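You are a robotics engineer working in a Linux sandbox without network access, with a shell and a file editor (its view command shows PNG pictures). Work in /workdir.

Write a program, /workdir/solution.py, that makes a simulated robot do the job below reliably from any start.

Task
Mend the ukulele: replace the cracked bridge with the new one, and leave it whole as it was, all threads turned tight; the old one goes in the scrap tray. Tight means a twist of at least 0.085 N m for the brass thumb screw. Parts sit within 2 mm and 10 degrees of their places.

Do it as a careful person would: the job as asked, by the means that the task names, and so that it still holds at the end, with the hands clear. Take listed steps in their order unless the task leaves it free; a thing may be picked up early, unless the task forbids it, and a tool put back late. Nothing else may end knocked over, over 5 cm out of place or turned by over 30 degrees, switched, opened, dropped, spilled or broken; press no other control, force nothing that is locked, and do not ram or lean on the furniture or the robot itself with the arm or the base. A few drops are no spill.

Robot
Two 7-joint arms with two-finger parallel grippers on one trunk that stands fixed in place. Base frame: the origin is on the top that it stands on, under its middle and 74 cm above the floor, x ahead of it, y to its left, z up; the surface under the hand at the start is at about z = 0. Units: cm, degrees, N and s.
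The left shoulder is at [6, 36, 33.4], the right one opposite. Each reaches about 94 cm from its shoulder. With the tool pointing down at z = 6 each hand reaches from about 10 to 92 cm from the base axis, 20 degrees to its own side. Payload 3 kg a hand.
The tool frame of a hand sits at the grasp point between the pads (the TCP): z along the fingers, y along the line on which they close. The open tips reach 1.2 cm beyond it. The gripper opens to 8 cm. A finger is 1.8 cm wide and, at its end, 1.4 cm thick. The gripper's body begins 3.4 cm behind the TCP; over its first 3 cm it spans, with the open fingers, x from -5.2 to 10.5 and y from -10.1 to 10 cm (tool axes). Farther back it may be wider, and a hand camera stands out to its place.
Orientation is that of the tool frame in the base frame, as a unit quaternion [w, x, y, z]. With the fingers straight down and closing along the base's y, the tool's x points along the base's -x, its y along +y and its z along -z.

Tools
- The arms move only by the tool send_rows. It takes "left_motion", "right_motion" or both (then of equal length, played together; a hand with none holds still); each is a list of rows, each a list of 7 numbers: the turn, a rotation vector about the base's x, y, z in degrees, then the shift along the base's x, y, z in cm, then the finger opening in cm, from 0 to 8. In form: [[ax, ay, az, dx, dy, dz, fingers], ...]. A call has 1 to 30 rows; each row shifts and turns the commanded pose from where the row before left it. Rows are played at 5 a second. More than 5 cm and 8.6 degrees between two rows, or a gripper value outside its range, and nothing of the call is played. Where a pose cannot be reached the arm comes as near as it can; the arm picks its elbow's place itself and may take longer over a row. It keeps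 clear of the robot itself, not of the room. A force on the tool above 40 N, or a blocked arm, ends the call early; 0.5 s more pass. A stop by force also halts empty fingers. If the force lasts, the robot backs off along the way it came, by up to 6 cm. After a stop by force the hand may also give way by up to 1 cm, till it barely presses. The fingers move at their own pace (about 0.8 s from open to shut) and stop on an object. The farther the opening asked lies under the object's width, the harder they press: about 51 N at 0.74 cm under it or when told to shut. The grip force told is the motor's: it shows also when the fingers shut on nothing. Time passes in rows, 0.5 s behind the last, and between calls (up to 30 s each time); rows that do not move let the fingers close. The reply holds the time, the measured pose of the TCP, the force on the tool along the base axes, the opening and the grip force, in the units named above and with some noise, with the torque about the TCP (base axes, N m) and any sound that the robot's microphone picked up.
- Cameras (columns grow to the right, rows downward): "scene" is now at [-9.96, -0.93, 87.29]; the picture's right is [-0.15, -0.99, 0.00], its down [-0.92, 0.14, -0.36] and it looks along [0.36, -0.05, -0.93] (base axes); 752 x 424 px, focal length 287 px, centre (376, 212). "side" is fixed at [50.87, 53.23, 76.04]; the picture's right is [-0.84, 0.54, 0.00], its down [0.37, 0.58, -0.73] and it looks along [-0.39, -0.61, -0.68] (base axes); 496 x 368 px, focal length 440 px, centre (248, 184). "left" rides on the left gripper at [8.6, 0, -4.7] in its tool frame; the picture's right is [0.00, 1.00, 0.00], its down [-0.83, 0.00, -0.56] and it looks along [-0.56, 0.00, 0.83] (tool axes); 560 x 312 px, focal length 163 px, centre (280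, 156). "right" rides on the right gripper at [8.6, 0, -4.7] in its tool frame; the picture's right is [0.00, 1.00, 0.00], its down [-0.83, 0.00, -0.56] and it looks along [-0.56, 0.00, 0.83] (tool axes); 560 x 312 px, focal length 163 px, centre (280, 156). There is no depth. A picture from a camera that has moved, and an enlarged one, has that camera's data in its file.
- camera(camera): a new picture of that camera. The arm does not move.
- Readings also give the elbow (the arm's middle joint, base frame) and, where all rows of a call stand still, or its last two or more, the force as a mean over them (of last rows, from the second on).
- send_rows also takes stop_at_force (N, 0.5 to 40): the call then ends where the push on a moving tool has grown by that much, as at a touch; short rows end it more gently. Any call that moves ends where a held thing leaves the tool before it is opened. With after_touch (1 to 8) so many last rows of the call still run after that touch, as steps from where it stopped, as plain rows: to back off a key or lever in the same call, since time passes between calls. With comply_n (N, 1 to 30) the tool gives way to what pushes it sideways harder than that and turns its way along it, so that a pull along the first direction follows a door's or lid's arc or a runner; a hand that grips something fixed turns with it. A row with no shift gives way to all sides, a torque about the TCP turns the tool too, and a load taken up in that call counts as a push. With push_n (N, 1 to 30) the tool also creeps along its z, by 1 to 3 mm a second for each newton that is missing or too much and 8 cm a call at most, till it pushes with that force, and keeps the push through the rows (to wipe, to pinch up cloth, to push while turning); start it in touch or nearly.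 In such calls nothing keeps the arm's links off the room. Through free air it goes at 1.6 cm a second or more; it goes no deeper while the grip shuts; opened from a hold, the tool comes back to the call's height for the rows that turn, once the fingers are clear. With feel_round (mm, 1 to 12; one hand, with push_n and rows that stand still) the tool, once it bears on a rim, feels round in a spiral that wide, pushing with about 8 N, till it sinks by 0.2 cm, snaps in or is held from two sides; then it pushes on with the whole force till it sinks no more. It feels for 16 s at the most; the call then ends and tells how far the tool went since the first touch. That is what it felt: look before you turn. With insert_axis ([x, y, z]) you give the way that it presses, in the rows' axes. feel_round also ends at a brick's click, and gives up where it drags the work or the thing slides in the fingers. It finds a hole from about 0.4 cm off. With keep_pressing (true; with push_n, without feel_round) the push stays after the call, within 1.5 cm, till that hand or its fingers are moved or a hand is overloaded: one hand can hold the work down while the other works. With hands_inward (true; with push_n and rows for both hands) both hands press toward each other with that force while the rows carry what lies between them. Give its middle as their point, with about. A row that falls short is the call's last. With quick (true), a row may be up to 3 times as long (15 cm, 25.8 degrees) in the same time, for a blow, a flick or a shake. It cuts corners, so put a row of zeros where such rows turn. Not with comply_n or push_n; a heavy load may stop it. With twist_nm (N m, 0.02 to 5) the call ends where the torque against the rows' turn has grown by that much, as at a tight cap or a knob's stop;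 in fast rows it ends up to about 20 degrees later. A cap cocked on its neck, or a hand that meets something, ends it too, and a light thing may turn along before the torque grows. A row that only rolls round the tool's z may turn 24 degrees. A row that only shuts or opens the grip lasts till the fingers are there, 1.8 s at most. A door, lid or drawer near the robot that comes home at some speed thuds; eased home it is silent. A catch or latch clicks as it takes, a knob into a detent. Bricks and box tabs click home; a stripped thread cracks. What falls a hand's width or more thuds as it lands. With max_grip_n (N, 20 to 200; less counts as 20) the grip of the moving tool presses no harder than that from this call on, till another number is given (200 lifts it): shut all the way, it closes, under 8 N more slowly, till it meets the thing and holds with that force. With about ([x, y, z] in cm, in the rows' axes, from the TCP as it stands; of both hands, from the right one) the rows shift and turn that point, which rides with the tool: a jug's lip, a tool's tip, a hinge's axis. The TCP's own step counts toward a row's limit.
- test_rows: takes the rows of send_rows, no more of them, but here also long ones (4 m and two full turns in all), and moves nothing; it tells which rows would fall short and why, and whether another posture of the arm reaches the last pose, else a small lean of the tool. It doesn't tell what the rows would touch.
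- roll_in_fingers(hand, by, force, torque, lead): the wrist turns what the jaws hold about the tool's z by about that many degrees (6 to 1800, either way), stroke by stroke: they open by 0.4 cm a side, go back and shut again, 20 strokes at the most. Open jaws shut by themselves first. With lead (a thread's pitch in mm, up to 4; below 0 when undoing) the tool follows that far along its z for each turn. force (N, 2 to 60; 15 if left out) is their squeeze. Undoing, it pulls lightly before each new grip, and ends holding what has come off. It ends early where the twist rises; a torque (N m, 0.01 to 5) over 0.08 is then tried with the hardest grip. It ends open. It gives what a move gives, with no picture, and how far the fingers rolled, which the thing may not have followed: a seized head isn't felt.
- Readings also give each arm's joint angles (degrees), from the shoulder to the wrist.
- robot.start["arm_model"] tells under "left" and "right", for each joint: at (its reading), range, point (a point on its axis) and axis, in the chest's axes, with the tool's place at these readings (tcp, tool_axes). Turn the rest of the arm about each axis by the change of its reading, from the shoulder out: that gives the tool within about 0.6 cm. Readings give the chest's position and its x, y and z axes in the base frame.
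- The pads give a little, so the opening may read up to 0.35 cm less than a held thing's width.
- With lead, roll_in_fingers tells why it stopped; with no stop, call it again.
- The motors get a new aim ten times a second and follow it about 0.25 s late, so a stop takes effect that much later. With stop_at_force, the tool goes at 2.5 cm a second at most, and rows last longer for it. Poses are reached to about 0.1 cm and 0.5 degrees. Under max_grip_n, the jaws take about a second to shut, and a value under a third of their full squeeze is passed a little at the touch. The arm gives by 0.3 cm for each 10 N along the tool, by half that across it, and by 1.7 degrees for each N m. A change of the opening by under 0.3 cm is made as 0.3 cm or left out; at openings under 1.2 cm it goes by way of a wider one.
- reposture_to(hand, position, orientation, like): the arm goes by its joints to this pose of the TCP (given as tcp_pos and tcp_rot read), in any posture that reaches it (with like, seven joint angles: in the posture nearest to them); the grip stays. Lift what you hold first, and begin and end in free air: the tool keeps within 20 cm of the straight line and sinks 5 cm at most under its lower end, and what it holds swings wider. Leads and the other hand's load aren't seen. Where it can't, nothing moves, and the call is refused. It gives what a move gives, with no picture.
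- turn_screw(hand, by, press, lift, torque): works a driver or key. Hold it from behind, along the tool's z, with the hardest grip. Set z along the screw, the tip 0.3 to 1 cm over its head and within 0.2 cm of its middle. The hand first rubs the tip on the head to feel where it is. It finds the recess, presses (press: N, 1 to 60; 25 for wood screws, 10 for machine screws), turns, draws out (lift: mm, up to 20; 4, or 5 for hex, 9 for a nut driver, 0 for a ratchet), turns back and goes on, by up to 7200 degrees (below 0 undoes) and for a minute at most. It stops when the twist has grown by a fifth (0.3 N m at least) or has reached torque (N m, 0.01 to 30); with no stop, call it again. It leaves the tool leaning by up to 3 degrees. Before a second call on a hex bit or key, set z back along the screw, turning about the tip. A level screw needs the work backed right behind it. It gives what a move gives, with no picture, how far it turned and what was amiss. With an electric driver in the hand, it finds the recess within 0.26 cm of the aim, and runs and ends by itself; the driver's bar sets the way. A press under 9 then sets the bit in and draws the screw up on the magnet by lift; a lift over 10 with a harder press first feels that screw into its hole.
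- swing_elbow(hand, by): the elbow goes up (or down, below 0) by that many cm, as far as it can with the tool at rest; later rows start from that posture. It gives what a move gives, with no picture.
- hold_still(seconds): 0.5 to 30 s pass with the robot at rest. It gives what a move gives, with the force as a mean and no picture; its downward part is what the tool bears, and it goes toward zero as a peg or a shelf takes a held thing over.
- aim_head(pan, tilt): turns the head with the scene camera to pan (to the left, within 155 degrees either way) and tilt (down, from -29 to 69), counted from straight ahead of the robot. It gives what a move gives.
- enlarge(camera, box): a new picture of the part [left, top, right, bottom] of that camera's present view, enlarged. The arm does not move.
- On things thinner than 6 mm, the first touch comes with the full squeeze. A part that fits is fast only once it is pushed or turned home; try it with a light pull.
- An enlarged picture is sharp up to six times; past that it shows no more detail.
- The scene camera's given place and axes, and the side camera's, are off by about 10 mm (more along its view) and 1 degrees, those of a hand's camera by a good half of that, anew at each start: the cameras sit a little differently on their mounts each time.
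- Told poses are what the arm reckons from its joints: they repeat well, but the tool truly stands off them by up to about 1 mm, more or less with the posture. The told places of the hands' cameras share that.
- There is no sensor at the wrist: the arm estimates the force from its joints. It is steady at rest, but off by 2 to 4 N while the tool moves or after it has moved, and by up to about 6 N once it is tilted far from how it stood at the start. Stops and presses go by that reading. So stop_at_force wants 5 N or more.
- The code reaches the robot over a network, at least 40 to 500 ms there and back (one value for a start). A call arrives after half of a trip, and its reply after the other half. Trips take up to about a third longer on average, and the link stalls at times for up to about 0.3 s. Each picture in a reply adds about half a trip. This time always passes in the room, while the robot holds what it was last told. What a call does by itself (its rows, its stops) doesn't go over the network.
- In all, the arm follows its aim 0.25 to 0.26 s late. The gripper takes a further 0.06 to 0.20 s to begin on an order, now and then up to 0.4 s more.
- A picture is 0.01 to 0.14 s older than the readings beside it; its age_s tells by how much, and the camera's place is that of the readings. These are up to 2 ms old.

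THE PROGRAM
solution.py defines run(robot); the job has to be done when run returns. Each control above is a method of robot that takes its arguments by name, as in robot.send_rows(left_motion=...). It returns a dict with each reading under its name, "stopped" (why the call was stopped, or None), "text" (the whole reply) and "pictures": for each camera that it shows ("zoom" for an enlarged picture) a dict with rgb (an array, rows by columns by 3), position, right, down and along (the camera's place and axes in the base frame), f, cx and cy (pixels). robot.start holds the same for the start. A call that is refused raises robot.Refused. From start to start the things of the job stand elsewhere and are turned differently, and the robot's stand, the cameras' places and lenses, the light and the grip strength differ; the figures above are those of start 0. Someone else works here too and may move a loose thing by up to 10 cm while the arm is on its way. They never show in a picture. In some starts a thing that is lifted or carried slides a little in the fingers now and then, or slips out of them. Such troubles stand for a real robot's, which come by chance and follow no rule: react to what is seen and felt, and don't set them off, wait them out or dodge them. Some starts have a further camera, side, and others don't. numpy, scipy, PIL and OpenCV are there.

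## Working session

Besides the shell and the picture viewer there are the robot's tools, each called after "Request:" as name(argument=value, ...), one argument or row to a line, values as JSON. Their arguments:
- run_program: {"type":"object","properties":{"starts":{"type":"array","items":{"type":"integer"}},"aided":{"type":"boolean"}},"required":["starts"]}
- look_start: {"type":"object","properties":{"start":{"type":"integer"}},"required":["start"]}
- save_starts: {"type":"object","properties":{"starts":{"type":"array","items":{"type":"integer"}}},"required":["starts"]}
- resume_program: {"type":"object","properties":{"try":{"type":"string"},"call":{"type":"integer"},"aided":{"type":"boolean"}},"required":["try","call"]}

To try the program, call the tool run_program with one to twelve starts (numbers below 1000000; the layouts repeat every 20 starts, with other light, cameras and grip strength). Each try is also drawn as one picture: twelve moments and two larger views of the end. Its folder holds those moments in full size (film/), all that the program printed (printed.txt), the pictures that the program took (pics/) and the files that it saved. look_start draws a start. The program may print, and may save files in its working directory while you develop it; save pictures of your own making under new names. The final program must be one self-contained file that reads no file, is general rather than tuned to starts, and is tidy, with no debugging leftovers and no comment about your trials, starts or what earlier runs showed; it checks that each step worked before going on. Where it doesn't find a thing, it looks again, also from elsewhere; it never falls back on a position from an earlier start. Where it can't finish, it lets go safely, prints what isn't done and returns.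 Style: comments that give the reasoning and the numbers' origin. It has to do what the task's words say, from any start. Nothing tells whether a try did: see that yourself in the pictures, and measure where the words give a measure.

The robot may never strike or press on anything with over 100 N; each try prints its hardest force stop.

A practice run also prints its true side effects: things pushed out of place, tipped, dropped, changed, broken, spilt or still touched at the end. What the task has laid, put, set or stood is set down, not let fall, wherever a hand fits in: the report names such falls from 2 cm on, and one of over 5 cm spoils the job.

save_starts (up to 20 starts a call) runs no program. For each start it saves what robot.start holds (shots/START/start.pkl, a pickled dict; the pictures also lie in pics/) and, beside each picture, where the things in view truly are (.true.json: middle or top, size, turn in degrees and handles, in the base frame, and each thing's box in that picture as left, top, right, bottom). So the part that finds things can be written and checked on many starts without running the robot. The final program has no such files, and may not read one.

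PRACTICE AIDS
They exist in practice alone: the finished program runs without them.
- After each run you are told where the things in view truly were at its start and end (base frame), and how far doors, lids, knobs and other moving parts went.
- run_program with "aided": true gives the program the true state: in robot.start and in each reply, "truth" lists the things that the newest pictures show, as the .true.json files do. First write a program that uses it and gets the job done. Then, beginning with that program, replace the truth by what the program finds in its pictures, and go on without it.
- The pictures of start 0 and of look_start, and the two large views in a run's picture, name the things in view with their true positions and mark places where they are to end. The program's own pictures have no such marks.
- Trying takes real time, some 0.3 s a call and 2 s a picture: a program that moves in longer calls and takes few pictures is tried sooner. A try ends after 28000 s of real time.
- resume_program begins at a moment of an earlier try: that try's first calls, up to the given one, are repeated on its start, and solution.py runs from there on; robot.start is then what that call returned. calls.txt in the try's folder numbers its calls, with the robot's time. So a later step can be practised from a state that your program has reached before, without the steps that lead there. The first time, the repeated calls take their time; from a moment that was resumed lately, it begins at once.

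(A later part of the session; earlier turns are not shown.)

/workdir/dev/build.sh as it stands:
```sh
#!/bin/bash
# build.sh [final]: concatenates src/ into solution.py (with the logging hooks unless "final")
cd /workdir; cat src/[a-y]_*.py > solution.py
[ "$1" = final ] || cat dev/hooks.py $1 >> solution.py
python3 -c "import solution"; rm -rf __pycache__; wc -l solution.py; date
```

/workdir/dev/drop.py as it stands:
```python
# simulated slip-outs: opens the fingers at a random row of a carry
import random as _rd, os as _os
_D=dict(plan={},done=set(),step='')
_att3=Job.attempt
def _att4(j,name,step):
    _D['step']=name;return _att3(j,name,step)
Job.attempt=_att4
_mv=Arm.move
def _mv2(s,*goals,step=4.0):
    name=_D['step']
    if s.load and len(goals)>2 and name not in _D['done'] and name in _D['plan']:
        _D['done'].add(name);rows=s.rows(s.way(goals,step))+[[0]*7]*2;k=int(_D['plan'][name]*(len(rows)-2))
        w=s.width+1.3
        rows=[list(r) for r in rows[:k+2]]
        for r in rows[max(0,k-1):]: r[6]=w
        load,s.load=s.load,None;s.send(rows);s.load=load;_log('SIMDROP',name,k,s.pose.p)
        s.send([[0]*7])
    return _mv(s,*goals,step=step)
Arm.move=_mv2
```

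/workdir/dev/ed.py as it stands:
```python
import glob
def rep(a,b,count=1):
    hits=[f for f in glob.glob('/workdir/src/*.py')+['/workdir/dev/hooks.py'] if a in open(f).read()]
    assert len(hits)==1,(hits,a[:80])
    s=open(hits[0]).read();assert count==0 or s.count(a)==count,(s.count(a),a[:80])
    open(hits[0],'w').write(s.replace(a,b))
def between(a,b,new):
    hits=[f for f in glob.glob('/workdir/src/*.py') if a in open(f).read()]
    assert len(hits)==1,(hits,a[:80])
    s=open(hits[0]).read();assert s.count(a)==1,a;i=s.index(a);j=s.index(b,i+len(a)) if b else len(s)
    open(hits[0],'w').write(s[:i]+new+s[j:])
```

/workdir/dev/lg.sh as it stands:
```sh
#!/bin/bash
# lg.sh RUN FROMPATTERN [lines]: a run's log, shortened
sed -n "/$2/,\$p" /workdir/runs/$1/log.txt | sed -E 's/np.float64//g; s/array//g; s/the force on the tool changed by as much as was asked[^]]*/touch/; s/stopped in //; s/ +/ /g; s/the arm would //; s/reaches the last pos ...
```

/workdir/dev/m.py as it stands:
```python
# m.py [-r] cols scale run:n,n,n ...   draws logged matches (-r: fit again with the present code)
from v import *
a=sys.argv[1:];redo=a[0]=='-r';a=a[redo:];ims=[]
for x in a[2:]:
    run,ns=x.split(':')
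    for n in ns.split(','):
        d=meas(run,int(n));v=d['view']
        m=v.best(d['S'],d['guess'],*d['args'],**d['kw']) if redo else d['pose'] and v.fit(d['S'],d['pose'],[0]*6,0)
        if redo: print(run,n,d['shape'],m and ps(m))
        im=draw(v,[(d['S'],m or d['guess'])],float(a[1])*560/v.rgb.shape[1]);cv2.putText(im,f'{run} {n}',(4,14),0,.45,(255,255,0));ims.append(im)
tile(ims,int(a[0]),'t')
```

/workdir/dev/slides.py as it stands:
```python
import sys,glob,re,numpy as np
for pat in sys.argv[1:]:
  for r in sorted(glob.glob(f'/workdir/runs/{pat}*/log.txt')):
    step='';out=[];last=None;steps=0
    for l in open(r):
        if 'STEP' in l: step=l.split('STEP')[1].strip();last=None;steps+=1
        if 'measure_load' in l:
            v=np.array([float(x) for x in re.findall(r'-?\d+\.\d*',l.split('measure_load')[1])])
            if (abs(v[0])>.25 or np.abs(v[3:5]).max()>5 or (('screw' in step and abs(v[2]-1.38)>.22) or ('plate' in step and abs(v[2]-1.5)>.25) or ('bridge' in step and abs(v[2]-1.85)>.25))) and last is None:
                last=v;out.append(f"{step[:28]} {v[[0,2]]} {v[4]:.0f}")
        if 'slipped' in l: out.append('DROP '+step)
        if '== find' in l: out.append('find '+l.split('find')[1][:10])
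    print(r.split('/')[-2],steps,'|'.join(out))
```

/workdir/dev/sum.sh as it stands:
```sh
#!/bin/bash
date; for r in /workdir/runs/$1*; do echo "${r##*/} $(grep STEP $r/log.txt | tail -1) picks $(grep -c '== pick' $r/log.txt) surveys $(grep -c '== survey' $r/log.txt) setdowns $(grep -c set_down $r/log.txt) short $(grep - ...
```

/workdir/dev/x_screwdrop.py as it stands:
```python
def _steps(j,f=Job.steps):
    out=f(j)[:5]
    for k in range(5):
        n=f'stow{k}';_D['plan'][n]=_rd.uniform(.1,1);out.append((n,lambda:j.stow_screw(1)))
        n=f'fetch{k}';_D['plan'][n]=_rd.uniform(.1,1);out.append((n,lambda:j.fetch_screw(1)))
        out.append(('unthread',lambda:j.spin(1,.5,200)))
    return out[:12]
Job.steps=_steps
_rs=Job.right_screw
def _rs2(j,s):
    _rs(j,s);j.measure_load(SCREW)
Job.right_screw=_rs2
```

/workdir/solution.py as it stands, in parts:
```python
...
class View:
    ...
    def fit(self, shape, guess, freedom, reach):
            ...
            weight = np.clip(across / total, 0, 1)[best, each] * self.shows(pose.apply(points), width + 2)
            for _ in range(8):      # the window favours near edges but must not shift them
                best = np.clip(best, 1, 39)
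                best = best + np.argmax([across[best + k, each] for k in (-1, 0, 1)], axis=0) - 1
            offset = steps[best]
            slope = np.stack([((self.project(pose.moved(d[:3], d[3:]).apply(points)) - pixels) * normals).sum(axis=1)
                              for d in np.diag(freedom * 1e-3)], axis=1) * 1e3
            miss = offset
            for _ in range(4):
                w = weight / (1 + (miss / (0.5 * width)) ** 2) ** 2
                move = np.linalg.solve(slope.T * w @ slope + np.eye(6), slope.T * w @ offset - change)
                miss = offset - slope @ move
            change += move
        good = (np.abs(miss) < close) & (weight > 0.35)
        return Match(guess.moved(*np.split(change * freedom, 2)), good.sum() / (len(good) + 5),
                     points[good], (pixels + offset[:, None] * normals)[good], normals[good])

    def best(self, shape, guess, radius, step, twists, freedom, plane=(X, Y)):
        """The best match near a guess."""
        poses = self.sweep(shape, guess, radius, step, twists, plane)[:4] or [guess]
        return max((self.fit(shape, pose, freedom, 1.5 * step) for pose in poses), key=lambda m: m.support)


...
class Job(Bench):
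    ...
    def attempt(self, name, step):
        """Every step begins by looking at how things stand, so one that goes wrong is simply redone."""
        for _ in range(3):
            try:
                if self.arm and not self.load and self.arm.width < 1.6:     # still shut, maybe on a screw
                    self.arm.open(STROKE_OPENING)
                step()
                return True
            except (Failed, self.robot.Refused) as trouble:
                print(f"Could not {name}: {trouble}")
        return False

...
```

Request:
run_program(
  starts=[104,112,140,141,142,143,145,146,147,149,150,151],
)

```text
start 104: the program ran to its end; ended at 931 s after 367 calls; force stops 0; side effects: none; picture: runs/031_start104/film.png
truly, at the start (base frame, cm): new bridge middle [33.8, 16.3, 0.8], turned -15.0 degrees; cover plate middle [32.0, -2.0, 6.6], turned -90.0 degrees; brass thumb screw middle [32.0, 5.3, 6.2], turned -90.0 degrees; brass thumb screw middle [32.0, -9.3, 6.2], turned -90.0 degrees; cracked bridge middle [32.0, -2.0, 5.8], turned -90.0 degrees; scrap tray top [24.0, -25.5, 0.4], turned 90.0 degrees; resonator leaflet middle [53.8, -2.1, 13.3], turned -88.0 degrees; polish bottle middle [37.5, -53.5, 4.1], turned -90.0 degrees; black screw coil middle [42.5, 39.0, 0.6], turned -90.0 degrees; resonator ukulele middle [32.0, -17.7, 3.9], turned -90.0 degrees; pickup leaflet middle [62.9, 50.0, 13.3], turned -90.0 degrees
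truly, at the end (base frame, cm): new bridge middle [32.0, -2.2, 5.8], turned -89.0 degrees; cover plate middle [31.9, -2.2, 6.6], turned -90.0 degrees; brass thumb screw middle [32.0, 5.1, 6.2], turned 34.0 degrees; brass thumb screw middle [32.0, -9.5, 6.2], turned 55.0 degrees; cracked bridge middle [23.0, -25.4, 1.2], turned -59.0 degrees; scrap tray top [24.0, -25.5, 0.4], turned 90.0 degrees

start 112: the program ran to its end; ended at 961 s after 374 calls; force stops 0; side effects: none; picture: runs/031_start112/film.png
truly, at the start (base frame, cm): new bridge middle [33.4, 22.4, 0.8], turned -15.0 degrees; cover plate middle [27.0, 3.0, 6.6], turned -90.0 degrees; brass thumb screw middle [27.0, 10.3, 6.2], turned -90.0 degrees; brass thumb screw middle [27.0, -4.3, 6.2], turned -90.0 degrees; cracked bridge middle [27.0, 3.0, 5.8], turned -90.0 degrees; scrap tray top [19.0, -20.5, 0.4], turned 90.0 degrees; resonator leaflet middle [51.2, -3.3, 13.3], turned -89.0 degrees; pickup leaflet middle [57.8, 55.0, 13.3], turned -90.0 degrees; polish bottle middle [32.5, -48.5, 4.1], turned -90.0 degrees; black screw coil middle [37.5, 44.0, 0.6], turned -90.0 degrees; duster middle [48.9, -59.2, 2.5], its own corners [[50.2, -49.6, 0.1], [45.9, -58.3, 0.1], [48.8, -65.8, 0.1], [47.8, -55.4, 4.2]], 16% lying open; resonator ukulele middle [27.0, -12.7, 3.9], turned -90.0 degrees
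truly, at the end (base frame, cm): new bridge middle [27.0, 3.0, 5.8], turned 92.0 degrees; cover plate middle [27.0, 3.0, 6.6], turned -90.0 degrees; brass thumb screw middle [26.9, 10.3, 6.2], turned 57.0 degrees; brass thumb screw middle [26.9, -4.3, 6.2], turned 102.0 degrees; cracked bridge middle [17.9, -18.2, 1.2], turned -52.0 degrees; scrap tray top [19.0, -20.5, 0.4], turned 90.0 degrees

start 140: the program ran to its end; ended at 915 s after 381 calls; force stops 0; side effects: none; picture: runs/031_start140/film.png
truly, at the start (base frame, cm): new bridge middle [32.1, 17.3, 0.8], turned -45.0 degrees; cover plate middle [22.0, -2.0, 6.6], turned -90.0 degrees; brass thumb screw middle [22.0, 5.3, 6.2], turned -90.0 degrees; brass thumb screw middle [22.0, -9.3, 6.2], turned -90.0 degrees; scrap tray top [14.0, -25.5, 0.4], turned 90.0 degrees; resonator leaflet middle [50.5, -17.6, 13.3], turned -95.0 degrees; pickup leaflet middle [52.9, 50.0, 13.3], turned -90.0 degrees; black screw coil middle [32.5, 39.0, 0.6], turned -90.0 degrees; resonator ukulele middle [22.0, -17.7, 3.9], turned -90.0 degrees; polish bottle middle [27.5, -53.5, 4.1], turned -90.0 degrees
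truly, at the end (base frame, cm): new bridge middle [22.0, -2.3, 5.8], turned 89.0 degrees; cover plate middle [21.9, -2.4, 6.6], turned -91.0 degrees; brass thumb screw middle [22.1, 5.1, 6.2], turned 78.0 degrees; brass thumb screw middle [21.9, -9.5, 6.2], turned 49.0 degrees; cracked bridge middle [13.9, -23.4, 1.2], turned -8.0 degrees; scrap tray top [14.0, -25.5, 0.4], turned 90.0 degrees

start 141: the program ran to its end; ended at 848 s after 373 calls; force stops 0; side effects: none; picture: runs/031_start141/film.png
truly, at the start (base frame, cm): new bridge middle [42.0, 22.9, 0.8], turned -127.0 degrees; cover plate middle [32.0, -2.0, 6.6], turned -90.0 degrees; brass thumb screw middle [32.0, 5.3, 6.2], turned -90.0 degrees; brass thumb screw middle [32.0, -9.3, 6.2], turned -90.0 degrees; cracked bridge middle [32.0, -2.0, 5.8], turned -90.0 degrees; scrap tray top [24.0, -25.5, 0.4], turned 90.0 degrees; resonator leaflet middle [60.8, -18.1, 13.3], turned -88.0 degrees; black screw coil middle [42.5, 39.0, 0.6], turned -90.0 degrees; pickup leaflet middle [62.9, 50.0, 13.3], turned -90.0 degrees
truly, at the end (base frame, cm): new bridge middle [32.0, -2.3, 5.8], turned -89.0 degrees; cover plate middle [31.9, -2.2, 6.6], turned -90.0 degrees; brass thumb screw middle [32.0, 5.1, 6.2], turned 18.0 degrees; brass thumb screw middle [32.0, -9.5, 6.2], turned 71.0 degrees; cracked bridge middle [23.1, -25.5, 1.2], turned -59.0 degrees; scrap tray top [24.0, -25.5, 0.4], turned 90.0 degrees

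start 142: the program ran to its end; ended at 1003 s after 389 calls; force stops 0; side effects: none; picture: runs/031_start142/film.png
truly, at the start (base frame, cm): new bridge middle [42.7, 21.3, 0.8], turned 93.0 degrees; cover plate middle [32.0, -2.0, 6.6], turned -90.0 degrees; brass thumb screw middle [32.0, 5.3, 6.2], turned -90.0 degrees; brass thumb screw middle [32.0, -9.3, 6.2], turned -90.0 degrees; cracked bridge middle [32.0, -2.0, 5.8], turned -90.0 degrees; scrap tray top [24.0, -25.5, 0.4], turned 90.0 degrees; resonator leaflet middle [60.0, -17.9, 13.3], turned -98.0 degrees; pickup leaflet middle [62.9, 50.0, 13.3], turned -90.0 degrees; black screw coil middle [42.5, 39.0, 0.6], turned -90.0 degrees; polish bottle middle [37.5, -53.5, 4.1], turned -90.0 degrees; resonator ukulele middle [32.0, -17.7, 3.9], turned -90.0 degrees; scrap tray middle [24.0, -25.5, 1.1], turned -90.0 degrees; oil vial middle [31.0, -54.5, 3.0], turned -90.0 degrees; open nickel cover middle [43.0, 50.0, 0.9], turned -90.0 degrees
truly, at the end (base frame, cm): new bridge middle [32.0, -2.3, 5.8], turned 90.0 degrees; cover plate middle [32.0, -2.3, 6.6], turned -90.0 degrees; brass thumb screw middle [31.9, 5.1, 6.2], turned 75.0 degrees; brass thumb screw middle [32.0, -9.5, 6.2], turned 58.0 degrees; cracked bridge middle [22.9, -25.4, 1.2], turned -59.0 degrees; scrap tray top [24.0, -25.5, 0.4], turned 90.0 degrees
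Could not put the neck screw in: the thumb screw has slipped out of the fingers
Could not put the neck screw in: the thumb screw is not where it was

start 143: the program ran to its end; ended at 951 s after 437 calls; force stops 0; side effects: none; picture: runs/031_start143/film.png
truly, at the start (base frame, cm): new bridge middle [27.7, 20.9, 0.8], turned 159.0 degrees; cover plate middle [22.0, 3.0, 6.6], turned -90.0 degrees; brass thumb screw middle [22.0, 10.3, 6.2], turned -90.0 degrees; brass thumb screw middle [22.0, -4.3, 6.2], turned -90.0 degrees; cracked bridge middle [22.0, 3.0, 5.8], turned -90.0 degrees; scrap tray top [14.0, -20.5, 0.4], turned 90.0 degrees; resonator leaflet middle [46.0, 6.8, 13.3], turned -95.0 degrees; pickup leaflet middle [52.9, 55.0, 13.3], turned -90.0 degrees; black screw coil middle [32.5, 44.0, 0.6], turned -90.0 degrees
truly, at the end (base frame, cm): new bridge middle [21.9, 3.0, 5.8], turned 90.0 degrees; cover plate middle [22.0, 3.0, 6.6], turned -91.0 degrees; brass thumb screw middle [22.0, 10.2, 6.2], turned 30.0 degrees; brass thumb screw middle [21.9, -4.4, 6.2], turned 33.0 degrees; cracked bridge middle [13.0, -18.3, 1.2], turned -57.0 degrees; scrap tray top [14.0, -20.5, 0.4], turned 90.0 degrees
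Could not seat the new bridge: the new bridge has slipped out of the fingers
Could not put the cover plate on: the cover plate has slipped out of the fingers

start 145: the program ran to its end; ended at 866 s after 362 calls; force stops 0; side effects: none; picture: runs/031_start145/film.png
truly, at the start (base frame, cm): new bridge middle [35.9, 13.6, 0.8], turned -12.0 degrees; cover plate middle [22.0, -2.0, 6.6], turned -90.0 degrees; brass thumb screw middle [22.0, 5.3, 6.2], turned -90.0 degrees; brass thumb screw middle [22.0, -9.3, 6.2], turned -90.0 degrees; cracked bridge middle [22.0, -2.0, 5.8], turned -90.0 degrees; scrap tray top [14.0, -25.5, 0.4], turned 90.0 degrees; resonator leaflet middle [45.0, -17.3, 13.3], turned -87.0 degrees; polish bottle middle [27.5, -53.5, 4.1], turned -90.0 degrees; duster middle [43.9, -64.2, 2.5], its own corners [[45.2, -54.6, 0.1], [40.9, -63.3, 0.1], [43.8, -70.8, 0.1], [42.8, -60.4, 4.2]], 16% lying open; resonator ukulele middle [22.0, -17.7, 3.9], turned -90.0 degrees; scrap tray middle [14.0, -25.5, 1.1], turned -90.0 degrees
truly, at the end (base frame, cm): new bridge middle [22.0, -2.3, 5.8], turned 89.0 degrees; cover plate middle [21.9, -2.3, 6.6], turned -91.0 degrees; brass thumb screw middle [22.1, 5.1, 6.2], turned 92.0 degrees; brass thumb screw middle [21.9, -9.5, 6.2], turned -11.0 degrees; cracked bridge middle [13.2, -23.6, 1.2], turned -9.0 degrees; scrap tray top [14.0, -25.5, 0.4], turned 90.0 degrees

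start 146: the program ran to its end; ended at 840 s after 360 calls; force stops 0; side effects: none; picture: runs/031_start146/film.png
truly, at the start (base frame, cm): new bridge middle [24.1, 21.8, 0.8], turned 51.0 degrees; cover plate middle [22.0, -2.0, 6.6], turned -90.0 degrees; brass thumb screw middle [22.0, 5.3, 6.2], turned -90.0 degrees; brass thumb screw middle [22.0, -9.3, 6.2], turned -90.0 degrees; scrap tray top [14.0, -25.5, 0.4], turned 90.0 degrees; resonator leaflet middle [47.6, -20.6, 13.3], turned -104.0 degrees; pickup leaflet middle [52.9, 50.0, 13.3], turned -90.0 degrees; black screw coil middle [32.5, 39.0, 0.6], turned -90.0 degrees; resonator ukulele middle [22.0, -17.7, 3.9], turned -90.0 degrees; polish bottle middle [27.5, -53.5, 4.1], turned -90.0 degrees
truly, at the end (base frame, cm): new bridge middle [22.1, -2.1, 5.8], turned 88.0 degrees; cover plate middle [22.1, -2.1, 6.6], turned -91.0 degrees; brass thumb screw middle [22.2, 5.2, 6.2], turned 88.0 degrees; brass thumb screw middle [21.9, -9.4, 6.2], turned 25.0 degrees; cracked bridge middle [15.2, -23.1, 1.2], turned -48.0 degrees; scrap tray top [14.0, -25.4, 0.4], turned 90.0 degrees

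start 147: the program ran to its end; ended at 884 s after 358 calls; force stops 0; side effects: none; picture: runs/031_start147/film.png
truly, at the start (base frame, cm): new bridge middle [31.2, 20.3, 0.8], turned 81.0 degrees; cover plate middle [22.0, -2.0, 6.6], turned -90.0 degrees; brass thumb screw middle [22.0, 5.3, 6.2], turned -90.0 degrees; brass thumb screw middle [22.0, -9.3, 6.2], turned -90.0 degrees; cracked bridge middle [22.0, -2.0, 5.8], turned -90.0 degrees; scrap tray top [14.0, -25.5, 0.4], turned 90.0 degrees; resonator leaflet middle [47.6, -11.0, 13.3], turned -79.0 degrees; resonator ukulele middle [22.0, -17.7, 3.9], turned -90.0 degrees; polish bottle middle [27.5, -53.5, 4.1], turned -90.0 degrees; duster middle [43.9, -64.3, 2.5], its own corners [[45.1, -54.6, 0.1], [40.9, -63.3, 0.1], [43.8, -70.9, 0.1], [42.7, -60.4, 4.2]], 16% lying open
truly, at the end (base frame, cm): new bridge middle [22.0, -2.3, 5.8], turned 89.0 degrees; cover plate middle [22.0, -2.3, 6.6], turned -91.0 degrees; brass thumb screw middle [22.1, 5.1, 6.2], turned 96.0 degrees; brass thumb screw middle [21.9, -9.5, 6.2], turned 169.0 degrees; cracked bridge middle [13.2, -23.6, 1.2], turned -8.0 degrees; scrap tray top [14.0, -25.5, 0.4], turned 90.0 degrees

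start 149: the program ran to its end; ended at 961 s after 357 calls; force stops 0; side effects: none; picture: runs/031_start149/film.png
truly, at the start (base frame, cm): new bridge middle [29.3, 23.1, 0.8], turned -155.0 degrees; cover plate middle [27.0, -2.0, 6.6], turned -90.0 degrees; brass thumb screw middle [27.0, 5.3, 6.2], turned -90.0 degrees; brass thumb screw middle [27.0, -9.3, 6.2], turned -90.0 degrees; cracked bridge middle [27.0, -2.0, 5.8], turned -90.0 degrees; scrap tray top [19.0, -25.5, 0.4], turned 90.0 degrees; resonator leaflet middle [54.8, 0.1, 13.3], turned -83.0 degrees; pickup leaflet middle [57.9, 50.0, 13.3], turned -90.0 degrees
truly, at the end (base frame, cm): new bridge middle [27.0, -2.1, 5.8], turned -90.0 degrees; cover plate middle [27.0, -2.1, 6.6], turned -90.0 degrees; brass thumb screw middle [27.0, 5.2, 6.2], turned -178.0 degrees; brass thumb screw middle [26.9, -9.4, 6.2], turned 92.0 degrees; cracked bridge middle [18.2, -23.3, 1.2], turned -63.0 degrees; scrap tray top [19.0, -25.5, 0.4], turned 90.0 degrees

start 150: the program ran to its end; ended at 930 s after 400 calls; force stops 0; side effects: none; picture: runs/031_start150/film.png
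truly, at the start (base frame, cm): new bridge middle [22.2, 13.9, 0.8], turned -41.0 degrees; cover plate middle [22.0, -2.0, 6.6], turned -90.0 degrees; brass thumb screw middle [22.0, 5.3, 6.2], turned -90.0 degrees; brass thumb screw middle [22.0, -9.3, 6.2], turned -90.0 degrees; cracked bridge middle [22.0, -2.0, 5.8], turned -90.0 degrees; scrap tray top [14.0, -25.5, 0.4], turned 90.0 degrees; resonator leaflet middle [49.0, -3.4, 13.3], turned -101.0 degrees; pickup leaflet middle [52.9, 50.0, 13.3], turned -90.0 degrees; polish bottle middle [27.5, -53.5, 4.1], turned -90.0 degrees; black screw coil middle [32.5, 39.0, 0.6], turned -90.0 degrees; duster middle [43.9, -64.3, 2.5], its own corners [[45.1, -54.6, 0.1], [40.9, -63.3, 0.1], [43.8, -70.9, 0.1], [42.7, -60.4, 4.2]], 16% lying open
truly, at the end (base frame, cm): new bridge middle [22.1, -2.2, 5.8], turned 90.0 degrees; cover plate middle [22.1, -2.3, 6.6], turned -91.0 degrees; brass thumb screw middle [22.1, 5.1, 6.2], turned 60.0 degrees; brass thumb screw middle [21.9, -9.5, 6.2], turned 40.0 degrees; cracked bridge middle [13.2, -23.5, 1.2], turned -9.0 degrees; scrap tray top [14.0, -25.5, 0.4], turned 90.0 degrees

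start 151: the program ran to its end; ended at 882 s after 373 calls; force stops 0; side effects: none; picture: runs/031_start151/film.png
truly, at the start (base frame, cm): new bridge middle [42.0, 17.2, 0.8], turned 131.0 degrees; cover plate middle [27.0, 3.0, 6.6], turned -90.0 degrees; brass thumb screw middle [27.0, 10.3, 6.2], turned -90.0 degrees; brass thumb screw middle [27.0, -4.3, 6.2], turned -90.0 degrees; cracked bridge middle [27.0, 3.0, 5.8], turned -90.0 degrees; scrap tray top [19.0, -20.5, 0.4], turned 90.0 degrees; resonator leaflet middle [48.3, -10.5, 13.3], turned -92.0 degrees; pickup leaflet middle [57.8, 55.0, 13.3], turned -90.0 degrees; black screw coil middle [37.5, 44.0, 0.6], turned -90.0 degrees; polish bottle middle [32.5, -48.5, 4.1], turned -90.0 degrees
truly, at the end (base frame, cm): new bridge middle [26.8, 3.1, 5.8], turned 91.0 degrees; cover plate middle [26.9, 3.0, 6.6], turned -89.0 degrees; brass thumb screw middle [26.8, 10.3, 6.2], turned 30.0 degrees; brass thumb screw middle [26.9, -4.3, 6.2], turned 79.0 degrees; cracked bridge middle [18.0, -18.3, 1.2], turned -52.0 degrees; scrap tray top [19.0, -20.5, 0.4], turned 90.0 degrees
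```

```bash
cd /workdir; dev/sum.sh 031; python3 dev/slides.py 031; dev/lg.sh 031_start142 "STEP put the neck screw in$" 70
```

```text
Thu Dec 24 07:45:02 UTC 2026
031_start104 922#363 #### STEP get the hands clear picks 8 surveys 2 setdowns 7 short 0
031_start112 952#370 #### STEP get the hands clear picks 8 surveys 2 setdowns 9 short 1
031_start140 906#377 #### STEP get the hands clear picks 8 surveys 2 setdowns 7 short 0
031_start141 840#369 #### STEP get the hands clear picks 8 surveys 2 setdowns 8 short 0
031_start142 994#385 #### STEP get the hands clear picks 10 surveys 2 setdowns 8 short 0
655#261 XXXX Failed('the thumb screw has slipped out of the fingers') ['fetch_screw', 'over_hole', 'approach', 'move', 'send', 'call']
664#269 XXXX Failed('the thumb screw is not where it was') ['fetch_screw', 'take_screw', 'pick', 'find']
031_start143 943#433 #### STEP get the hands clear picks 10 surveys 2 setdowns 9 short 0
522#217 XXXX Failed('the new bridge has slipped out of the fingers') ['seat_new_bridge', 'move', 'send', 'call']
602#273 XXXX Failed('the cover plate has slipped out of the fingers') ['put_on_plate', 'lower_plate', 'approach', 'move', 'send', 'call']
031_start145 857#358 #### STEP get the hands clear picks 8 surveys 2 setdowns 7 short 0
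031_start146 832#356 #### STEP get the hands clear picks 8 surveys 2 setdowns 7 short 0
031_start147 875#354 #### STEP get the hands clear picks 8 surveys 2 setdowns 8 short 0
031_start149 950#353 #### STEP get the hands clear picks 8 surveys 2 setdowns 8 short 0
031_start150 921#396 #### STEP get the hands clear picks 9 surveys 2 setdowns 13 short 0
031_start151 875#369 #### STEP get the hands clear picks 8 surveys 2 setdowns 7 short 0
031_start104 19 seat the new bridge [-0.73  1.88] -0
031_start112 19 take off the cover plate [-0.32  1.5 ] -25|find  new bridg|put the cover plate on [0.39 1.68] 0
031_start140 19 put the cracked bridge in th [-0.43  2.76] 8
031_start141 19 
031_start142 19 put the neck screw in the st [0.   1.74] 1|DROP put the neck screw in|find  thumb scr
031_start143 19 DROP seat the new bridge|find  new bridg|DROP put the cover plate on|find  cover pla
031_start145 19 put the neck screw in the st [0.05 1.68] 2|seat the new bridge [-0.69  1.95] -0|put the cover plate on [0.42 1.66] 0
031_start146 19 
031_start147 19 
031_start149 19 
031_start150 19 find  cover pla|put the cover plate on [-2.71  0.34] -0
031_start151 19 seat the new bridge [0.43 1.86] 1|put the cover plate on [0.52 1.61] 0
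634#248 #### STEP put the neck screw in
639#250 approach (0, 'right', ([25.71, 14.38, 8.01]), ([90., -0., 0., 0.]), [64, 24, 5, 129, -4, 28, -19])
639#251 m090_HEAD r 0.8 ly [25.81 14.53 1.6 ] y-0.1 t0.0 s0.78
639#251 == pick thumb screw cpu106
642#253 approach (0, 'right', ([25.81, 14.57, 8.03]), ([90., -0., 0., 0.]), [63, 24, 5, 128, -4, 28, -18])
642#254 m091_HEAD r 1.5 ly [25.81 14.51 1.6 ] y-10.1 t0.0 s0.77
646#256 m092_HEAD r 0.4 ly [25.82 14.5 1.6 ] y-20.3 t0.0 s0.78
651#258 shut (([25.84, 14.54, 2.99]), 1.27, 26.9)
655#261 ! send_rows ['row 3 (right hand): the held thing left the tool; the commanded pose is now the measured one'] [25.83, 14.48, 12.66] [0.6, 1.6, 2.4] 0.0
655#261 XXXX Failed('the thumb screw has slipped out of the fingers') ['fetch_screw', 'over_hole', 'approach', 'move', 'send', 'call']
659#264 approach (0, 'right', ([25.79, 14.5 , 8.05]), ([70., 0., -0., -0.]), [66, 24, 2, 129, -2, 28, 0])
659#265 m093_HEAD r 0.8 ly [25.85 14.53 1.6 ] y-20.4 t0.0 s0.82
659#265 == pick thumb screw cpu107
662#267 approach (0, 'right', ([25.86, 14.47, 7.94]), ([70., -0., -0., -0.]), [66, 24, 3, 128, -3, 28, 1])
662#268 m094_HEAD r 1.5 ly [25.7 13.69 1.6 ] y-10.3 t0.0 s0.31
664#269 == find thumb screw cpu107
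664#269 XXXX Failed('the thumb screw is not where it was') ['fetch_screw', 'take_screw', 'pick', 'find']
667#271 approach (0, 'right', ([25.87, 14.52, 8.04]), ([70., -0., -0., -0.]), [65, 24, 4, 128, -3, 28, 1])
667#272 m095_HEAD r 0.8 ly [25.86 14.53 1.6 ] y-20.3 t0.0 s0.79
667#272 == pick thumb screw cpu107
670#274 approach (0, 'right', ([25.88, 14.55, 8.05]), ([70., -0., 0., -0.]), [66, 24, 2, 128, -1, 28, 0])
670#275 m096_HEAD r 1.5 ly [25.87 14.52 1.6 ] y-30.4 t0.0 s0.84
673#277 m097_HEAD r 0.4 ly [25.86 14.49 1.6 ] y-32.5 t0.0 s0.89
678#279 shut (([25.88, 14.48, 3.02]), 1.27, 25.8)
684#282 approach (0, 'right', ([32. , -9.45, 10.26]), ([90., -0., 0., 0.]), [50, 1, -5, 161, -1, 18, -44])
686#284 m098_SCREW r 1.0 free [32. -9.28 8.18] y-0.3 t0.3 s0.83
686#284 measure_load (([-0.13, -0.01, 1.42]), ([ 0.19, 0.21, 16.07]))
686#285 m099_EAR_HOLE r 0.5 ly [31.91 -9.45 6.3 ] y-179.9 t0.0 s0.80
686#285 thread [-0.02 0.05 0. ]
692#289 line_up [-0.01 0.06 0.87]
695#290 ! send_rows ['row 11 (right hand): touch] [31.91, -9.55, 8.31] [-1.8, 2.0, 4.1] 1.27
695#290 set_down ((0.07), '[31.92 -9.41 6.89] y-16.2 t0.3')
698#292 #### STEP start the neck screw
700#294 m100_HEAD r 0.8 lev [31.81 -9.54 6.82] y-0.0 t0.0 s0.83
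700#294 screw_height 0.522
756#305 m101_HEAD r 0.8 lev [31.78 -9.54 6.49] y-0.0 t0.0 s0.83
756#305 screw_height 0.194
756#305 #### STEP put the tail screw in
761#307 approach (0, 'right', ([25.75, 18.55, 8.1 ]), ([90., 0., -0., 0.]), [63, 28, 7, 121, -6, 31, -16])
761#308 m102_HEAD r 0.8 ly [25.78 18.63 1.6 ] y-0.1 t0.0 s0.81
761#308 == pick thumb screw cpu108
764#310 approach (0, 'right', ([25.83, 18.61, 7.98]), ([90., 0., -0., 0.]), [64, 29, 6, 120, -5, 31, -17])
764#311 m103_HEAD r 1.5 ly [25.75 18.64 1.6 ] y9.9 t0.0 s0.79
768#313 m104_HEAD r 0.4 ly [25.8 18.64 1.6 ] y3.9 t0.0 s0.87
773#315 shut (([25.8 , 18.62, 2.98]), 1.27, 25.0)
778#318 approach (0, 'right', ([32.04, 5.22, 10.19]), ([90., -0., 0., 0.]), [52, 15, 6, 140, -3, 26, -30])
780#320 m105_SCREW r 1.0 free [32.06 5.19 8.26] y0.1 t0.4 s0.87
780#320 measure_load (([-0.02, -0.02, 1.38]), ([-0.02, -0.01, 3.98]))
780#321 m106_EAR_HOLE r 0.5 ly [32.05 5.09 6.3 ] y-0.0 t0.0 s0.96
780#321 thread [-0.12 0.02 0. ]
786#325 line_up [0.04 0.01 0.84]
789#326 ! send_rows ['row 10 (right hand): touch] [31.94, 5.11, 8.14] [-1.6, 2.0, 5.4] 1.27
789#326 set_down ((-0.06), '[31.96 5.12 6.76] y-4.3 t0.2')
792#328 #### STEP start the tail screw
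794#330 m107_HEAD r 0.8 lev [31.88 5.08 6.82] y-0.0 t0.0 s0.81
794#330 screw_height 0.516
849#341 m108_HEAD r 0.8 lev [31.77 5.06 6.52] y-0.0 t0.0 s0.81
849#341 screw_height 0.22
849#341 #### STEP tighten the tail screw
852#343 approach (0, 'right', ([31.8 , 5.04, 10.04]), ([20., -0., -0., -0.]), [66, 15, -8, 140, 5, 25, 35])
853#345 m109_HEAD r 0.8 lev [31.76 5.07 6.52] y-0.0 t0.0 s0.82
853#345 screw_height 0.217
913#357 shut (([31.84, 5.05, 7.71]), 1.27, 37.9)
914#358 ! send_rows ['row 2 (right hand): the torque grew by the amount asked; the commanded pose is now the measured one'] [31.84, 5.02, 7.71] [0.3, -0.7, 3.8] 1.27
916#359 bears_twist True
919#361 m110_HEAD r 0.8 lev [31.68 5.13 6.34] y-0.0 t0.0 s0.81
919#361 screw_height 0.041
919#361 #### STEP tighten the neck screw
922#363 approach (0, 'right', ([31.8 , -9.56, 10. ]), ([20., -0., 0., -0.]), [60, 1, -14, 161, 1, 18, 25])
924#365 m111_HEAD r 0.8 lev [31.88 -9.51 6.52] y-0.0 t0.0 s0.83
```

```bash
cd /workdir/dev && python3 m.py 3 0.9 031_start142:93,94,96; cd ..; dev/lg.sh 031_start143 "STEP seat the new" 75 | cut -c1-150
```

```text
485#199 #### STEP seat the new bridge
487#200 == pick new bridge cpu91
508#208 approach (5, 'right', ([27.49, 20.75, 7.26]), ([249., 19., -7., -0.]), [67, 31, 1, 127, -6, 2, -175])
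508#209 m080_BRIDGE r 1.5 ly [27.8 20.86 0. ] y69.2 t0.0 s0.84
511#211 m081_BRIDGE r 0.4 ly [27.72 20.85 0. ] y69.2 t0.0 s0.72
516#213 shut (([27.69, 20.85, 2.07]), 0.43, 26.8)
520#215 approach (0, 'right', ([21.95, 3.02, 14.06]), ([180., 0., -20., -0.]), [102, 0, -33, 153, -46, 27, -70])
520#216 m082_WELL r 0.8 ly [21.93 2.98 6.3 ] y0.5 t0.0 s0.60
522#217 ! send_rows ['row 5 (right hand): the held thing left the tool; the commanded pose is now the measured one'] [21.94, 2.99, 8.69] [1.4, -0.5, 0
522#217 XXXX Failed('the new bridge has slipped out of the fingers') ['seat_new_bridge', 'move', 'send', 'call']
523#218 == pick new bridge cpu91
527#220 approach (5, 'right', ([27.66, 20.87, 7.09]), ([249., 19., -7., -0.]), [66, 32, 2, 126, -9, 2, -172])
527#221 m083_BRIDGE r 1.5 ly [29.34 19.04 0. ] y72.0 t0.0 s0.11
528#222 == find new bridge cpu92
534#224 approach (0, 'right', ([22.03, 3.05, 19.05]), ([113., 0., -0., 0.]), [79, -8, -12, 151, -3, 36, -43])
534#226 m084_BRIDGE r 1.0 ly [20.85 4.67 0. ] y-0.2 t0.0 s0.29
534#227 m085_BRIDGE r 1.0 ly [19.85 5.2 0. ] y0.4 t0.0 s0.22
534#228 m086_BRIDGE r 1.0 ly [22.16 5.21 0. ] y0.3 t0.0 s0.22
534#229 m087_BRIDGE r 1.0 ly [21.94 -2.02 0. ] y2.7 t0.0 s0.13
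534#230 m088_BRIDGE r 1.0 ly [19.55 1.07 0. ] y-57.1 t0.0 s0.13
534#231 m089_BRIDGE r 1.0 free [21.75 4.6 1.83] y0.5 t25.4 s0.47
534#231 m090_BRIDGE r 0.5 free [21.77 4.46 2.18] y0.6 t25.6 s0.46
534#232 m091_BRIDGE r 1.0 free [21.24 3.86 1.43] y4.3 t11.9 s0.31
534#232 m092_BRIDGE r 0.5 free [21.37 3.81 1.54] y2.1 t9.5 s0.31
534#233 m093_BRIDGE r 1.0 free [21.6 5.06 1.81] y-1.4 t23.2 s0.42
534#233 m094_BRIDGE r 0.5 free [21.67 5.2 1.48] y-1.7 t23.2 s0.41
534#234 m095_BRIDGE r 1.0 free [21.56 3.54 3.7 ] y3.9 t8.4 s0.39
534#234 m096_BRIDGE r 0.5 free [22. 3.04 4.97] y0.3 t0.4 s0.71
534#235 m097_BRIDGE r 1.0 free [22. 3.04 4.97] y0.5 t0.5 s0.69
534#235 m098_BRIDGE r 0.5 free [22. 3.04 4.97] y0.5 t0.5 s0.73
534#236 m099_BRIDGE r 1.0 free [21.47 3.22 4.5 ] y7.5 t16.5 s0.40
534#236 m100_BRIDGE r 0.5 free [21.71 3.11 4.75] y4.3 t9.5 s0.51
534#237 m101_BRIDGE r 1.0 free [22. 3.04 4.97] y0.5 t0.4 s0.72
534#237 m102_BRIDGE r 0.5 free [22. 3.04 4.97] y0.4 t0.3 s0.73
534#238 m103_BRIDGE r 1.0 free [22. 2.96 5.52] y2.5 t8.4 s0.50
534#238 m104_BRIDGE r 0.5 free [22.01 2.97 5.52] y2.3 t8.2 s0.52
534#239 m105_BRIDGE r 1.0 free [22.44 2.53 6.18] y-2.6 t7.1 s0.46
534#239 m106_BRIDGE r 0.5 free [22.45 2.53 6.18] y-2.7 t7.2 s0.47
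534#240 m107_BRIDGE r 1.0 free [21.99 2.96 5.56] y2.8 t8.8 s0.52
534#240 m108_BRIDGE r 0.5 free [22.02 2.97 5.56] y2.3 t8.4 s0.52
534#240 find_fallen (np.True_, '[22. 3.04 4.97] y0.5 t0.5')
553#242 approach (0, 'right', ([22.08, 3.08, 11.76]), ([180., -0., 0., 0.]), [80, 4, -12, 152, 3, 24, -115])
553#243 m109_BRIDGE r 1.5 free [21.98 3.01 4.99] y0.2 t0.8 s0.70
556#245 m110_BRIDGE r 0.4 free [21.9 2.96 5. ] y0.3 t0.5 s0.66
561#247 shut (([22. , 2.91, 6.83]), 0.43, 27.4)
563#249 approach (0, 'right', ([21.97, 2.86, 13.77]), ([180., 0., 0., 0.]), [81, 0, -13, 153, 1, 27, -114])
563#250 m111_WELL r 0.8 ly [21.91 2.93 6.3 ] y0.6 t0.0 s0.79
565#252 m112_BRIDGE r 1.0 free [21.3 3.03 5.89] y-0.5 t8.0 s0.52
565#252 measure_load (([-0.16, 0.05, 1.83]), ([-0.15, -0.17, 0.01]))
570#256 line_up [ 0.03 -0.05 0.49]
572#257 ! send_rows ['row 8 (right hand): touch] [22.04, 2.98, 7.0] [2.4, 0.2, -1.2] 0.43
572#257 set_down ((0.17), '[21.89 2.93 5.17] y0.6 t0.2')
580#259 ! send_rows ['row 5 (right hand): touch] [22.03, 3.04, 6.84] [0.3, 0.1, -0.5] 0.43
580#259 set_down ((0.01), '[21.88 2.99 5.01] y0.6 t0.2')
582#262 m113_WELL r 0.6 ly [22.01 2.96 6.3 ] y0.2 t0.0 s0.85
582#263 m114_BRIDGE r 0.6 ly [21.95 3.01 5. ] y0.3 t0.0 s0.84
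582#263 #### STEP put the cover plate on
584#264 == pick cover plate cpu105
590#266 approach (0, 'right', ([ 5. , 18.51, 7.56]), ([115., 14., 6., 0.]), [55, 29, 30, 134, -35, 9, -2])
590#267 m115_PLATE r 1.5 ly [ 5.01 18.42 0.8 ] y-65.0 t0.1 s0.98
594#269 m116_PLATE r 0.4 ly [ 5.02 18.44 0.8 ] y-65.0 t0.1 s0.95
598#271 shut (([ 5.08, 18.42, 2.45]), 2.15, 43.9)
602#273 ! send_rows ['row 17 (right hand): the held thing left the tool; the commanded pose is now the measured one'] [22.02, 3.08, 11.47] [1.7, 0.9, 
602#273 XXXX Failed('the cover plate has slipped out of the fingers') ['put_on_plate', 'lower_plate', 'approach', 'move', 'send', 'call']
604#274 == pick cover plate cpu106
608#276 approach (0, 'right', ([ 4.99, 18.45, 7.51]), ([115., 13., 6., -0.]), [54, 29, 30, 134, -36, 10, -1])
608#277 m117_PLATE r 1.5 free [ 1.16 22.04 0.81] y-64.5 t1.8 s0.11
610#278 == find cover plate cpu107
612#280 approach (0, 'right', ([21.97, 3.07, 19.03]), ([112., -0., 0., -0.]), [8, -15, 62, 150, 22, 39, -60])
612#282 m118_PLATE r 1.0 ly [18.93 10.34 0.8 ] y67.1 t0.0 s0.10
612#283 m119_PLATE r 1.0 ly [18.83 5.24 0.8 ] y0.0 t0.0 s0.12
612#284 m120_PLATE r 1.0 ly [24.78 11.26 0.8 ] y76.4 t0.0 s0.09
612#285 m121_PLATE r 1.0 ly [20.15 7.46 0.8 ] y-89.9 t0.0 s0.15
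612#286 m122_PLATE r 1.0 ly [21.78 7.39 0.8 ] y-89.5 t0.0 s0.15
612#287 m123_DISC r 1.0 free [17.28 9.82 0.29] y0.2 t27.4 s0.31
```

View /workdir/pics/t.png

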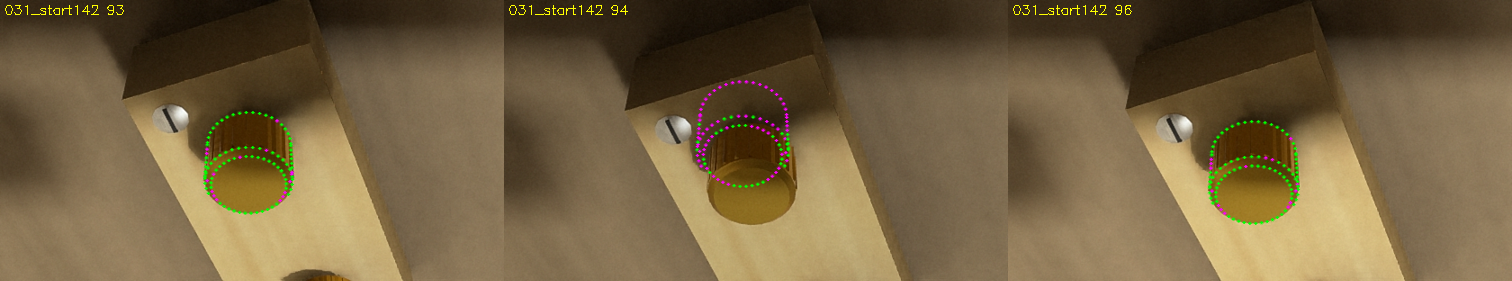

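```bash
cd /workdir/dev && cat > e1.py <<'EOF'
from ed import *
rep('''twists, plane)[:4] or [guess]''','''twists, plane)[:4] + [guess]''')
rep('''        for _ in range(3):
            try:
                if self.arm and''','''        for _ in range(4):
            try:
                if self.arm and''')
EOF
python3 e1.py && python3 m.py -r 3 0.9 031_start142:93,94,96 && cd .. && cp solution.py dev/sol_031.py && dev/build.sh "dev/drop.py dev/x_screwdrop.py"
```

```text
031_start142 93 HEAD [25.855 14.528  1.6  ] yaw -20.4 tilt 0.0 sup 0.82
031_start142 94 HEAD [25.84  14.518  1.6  ] yaw -20.4 tilt 0.0 sup 0.83
031_start142 96 HEAD [25.868 14.517  1.6  ] yaw -30.4 tilt 0.0 sup 0.84
1614 solution.py
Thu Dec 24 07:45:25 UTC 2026
```

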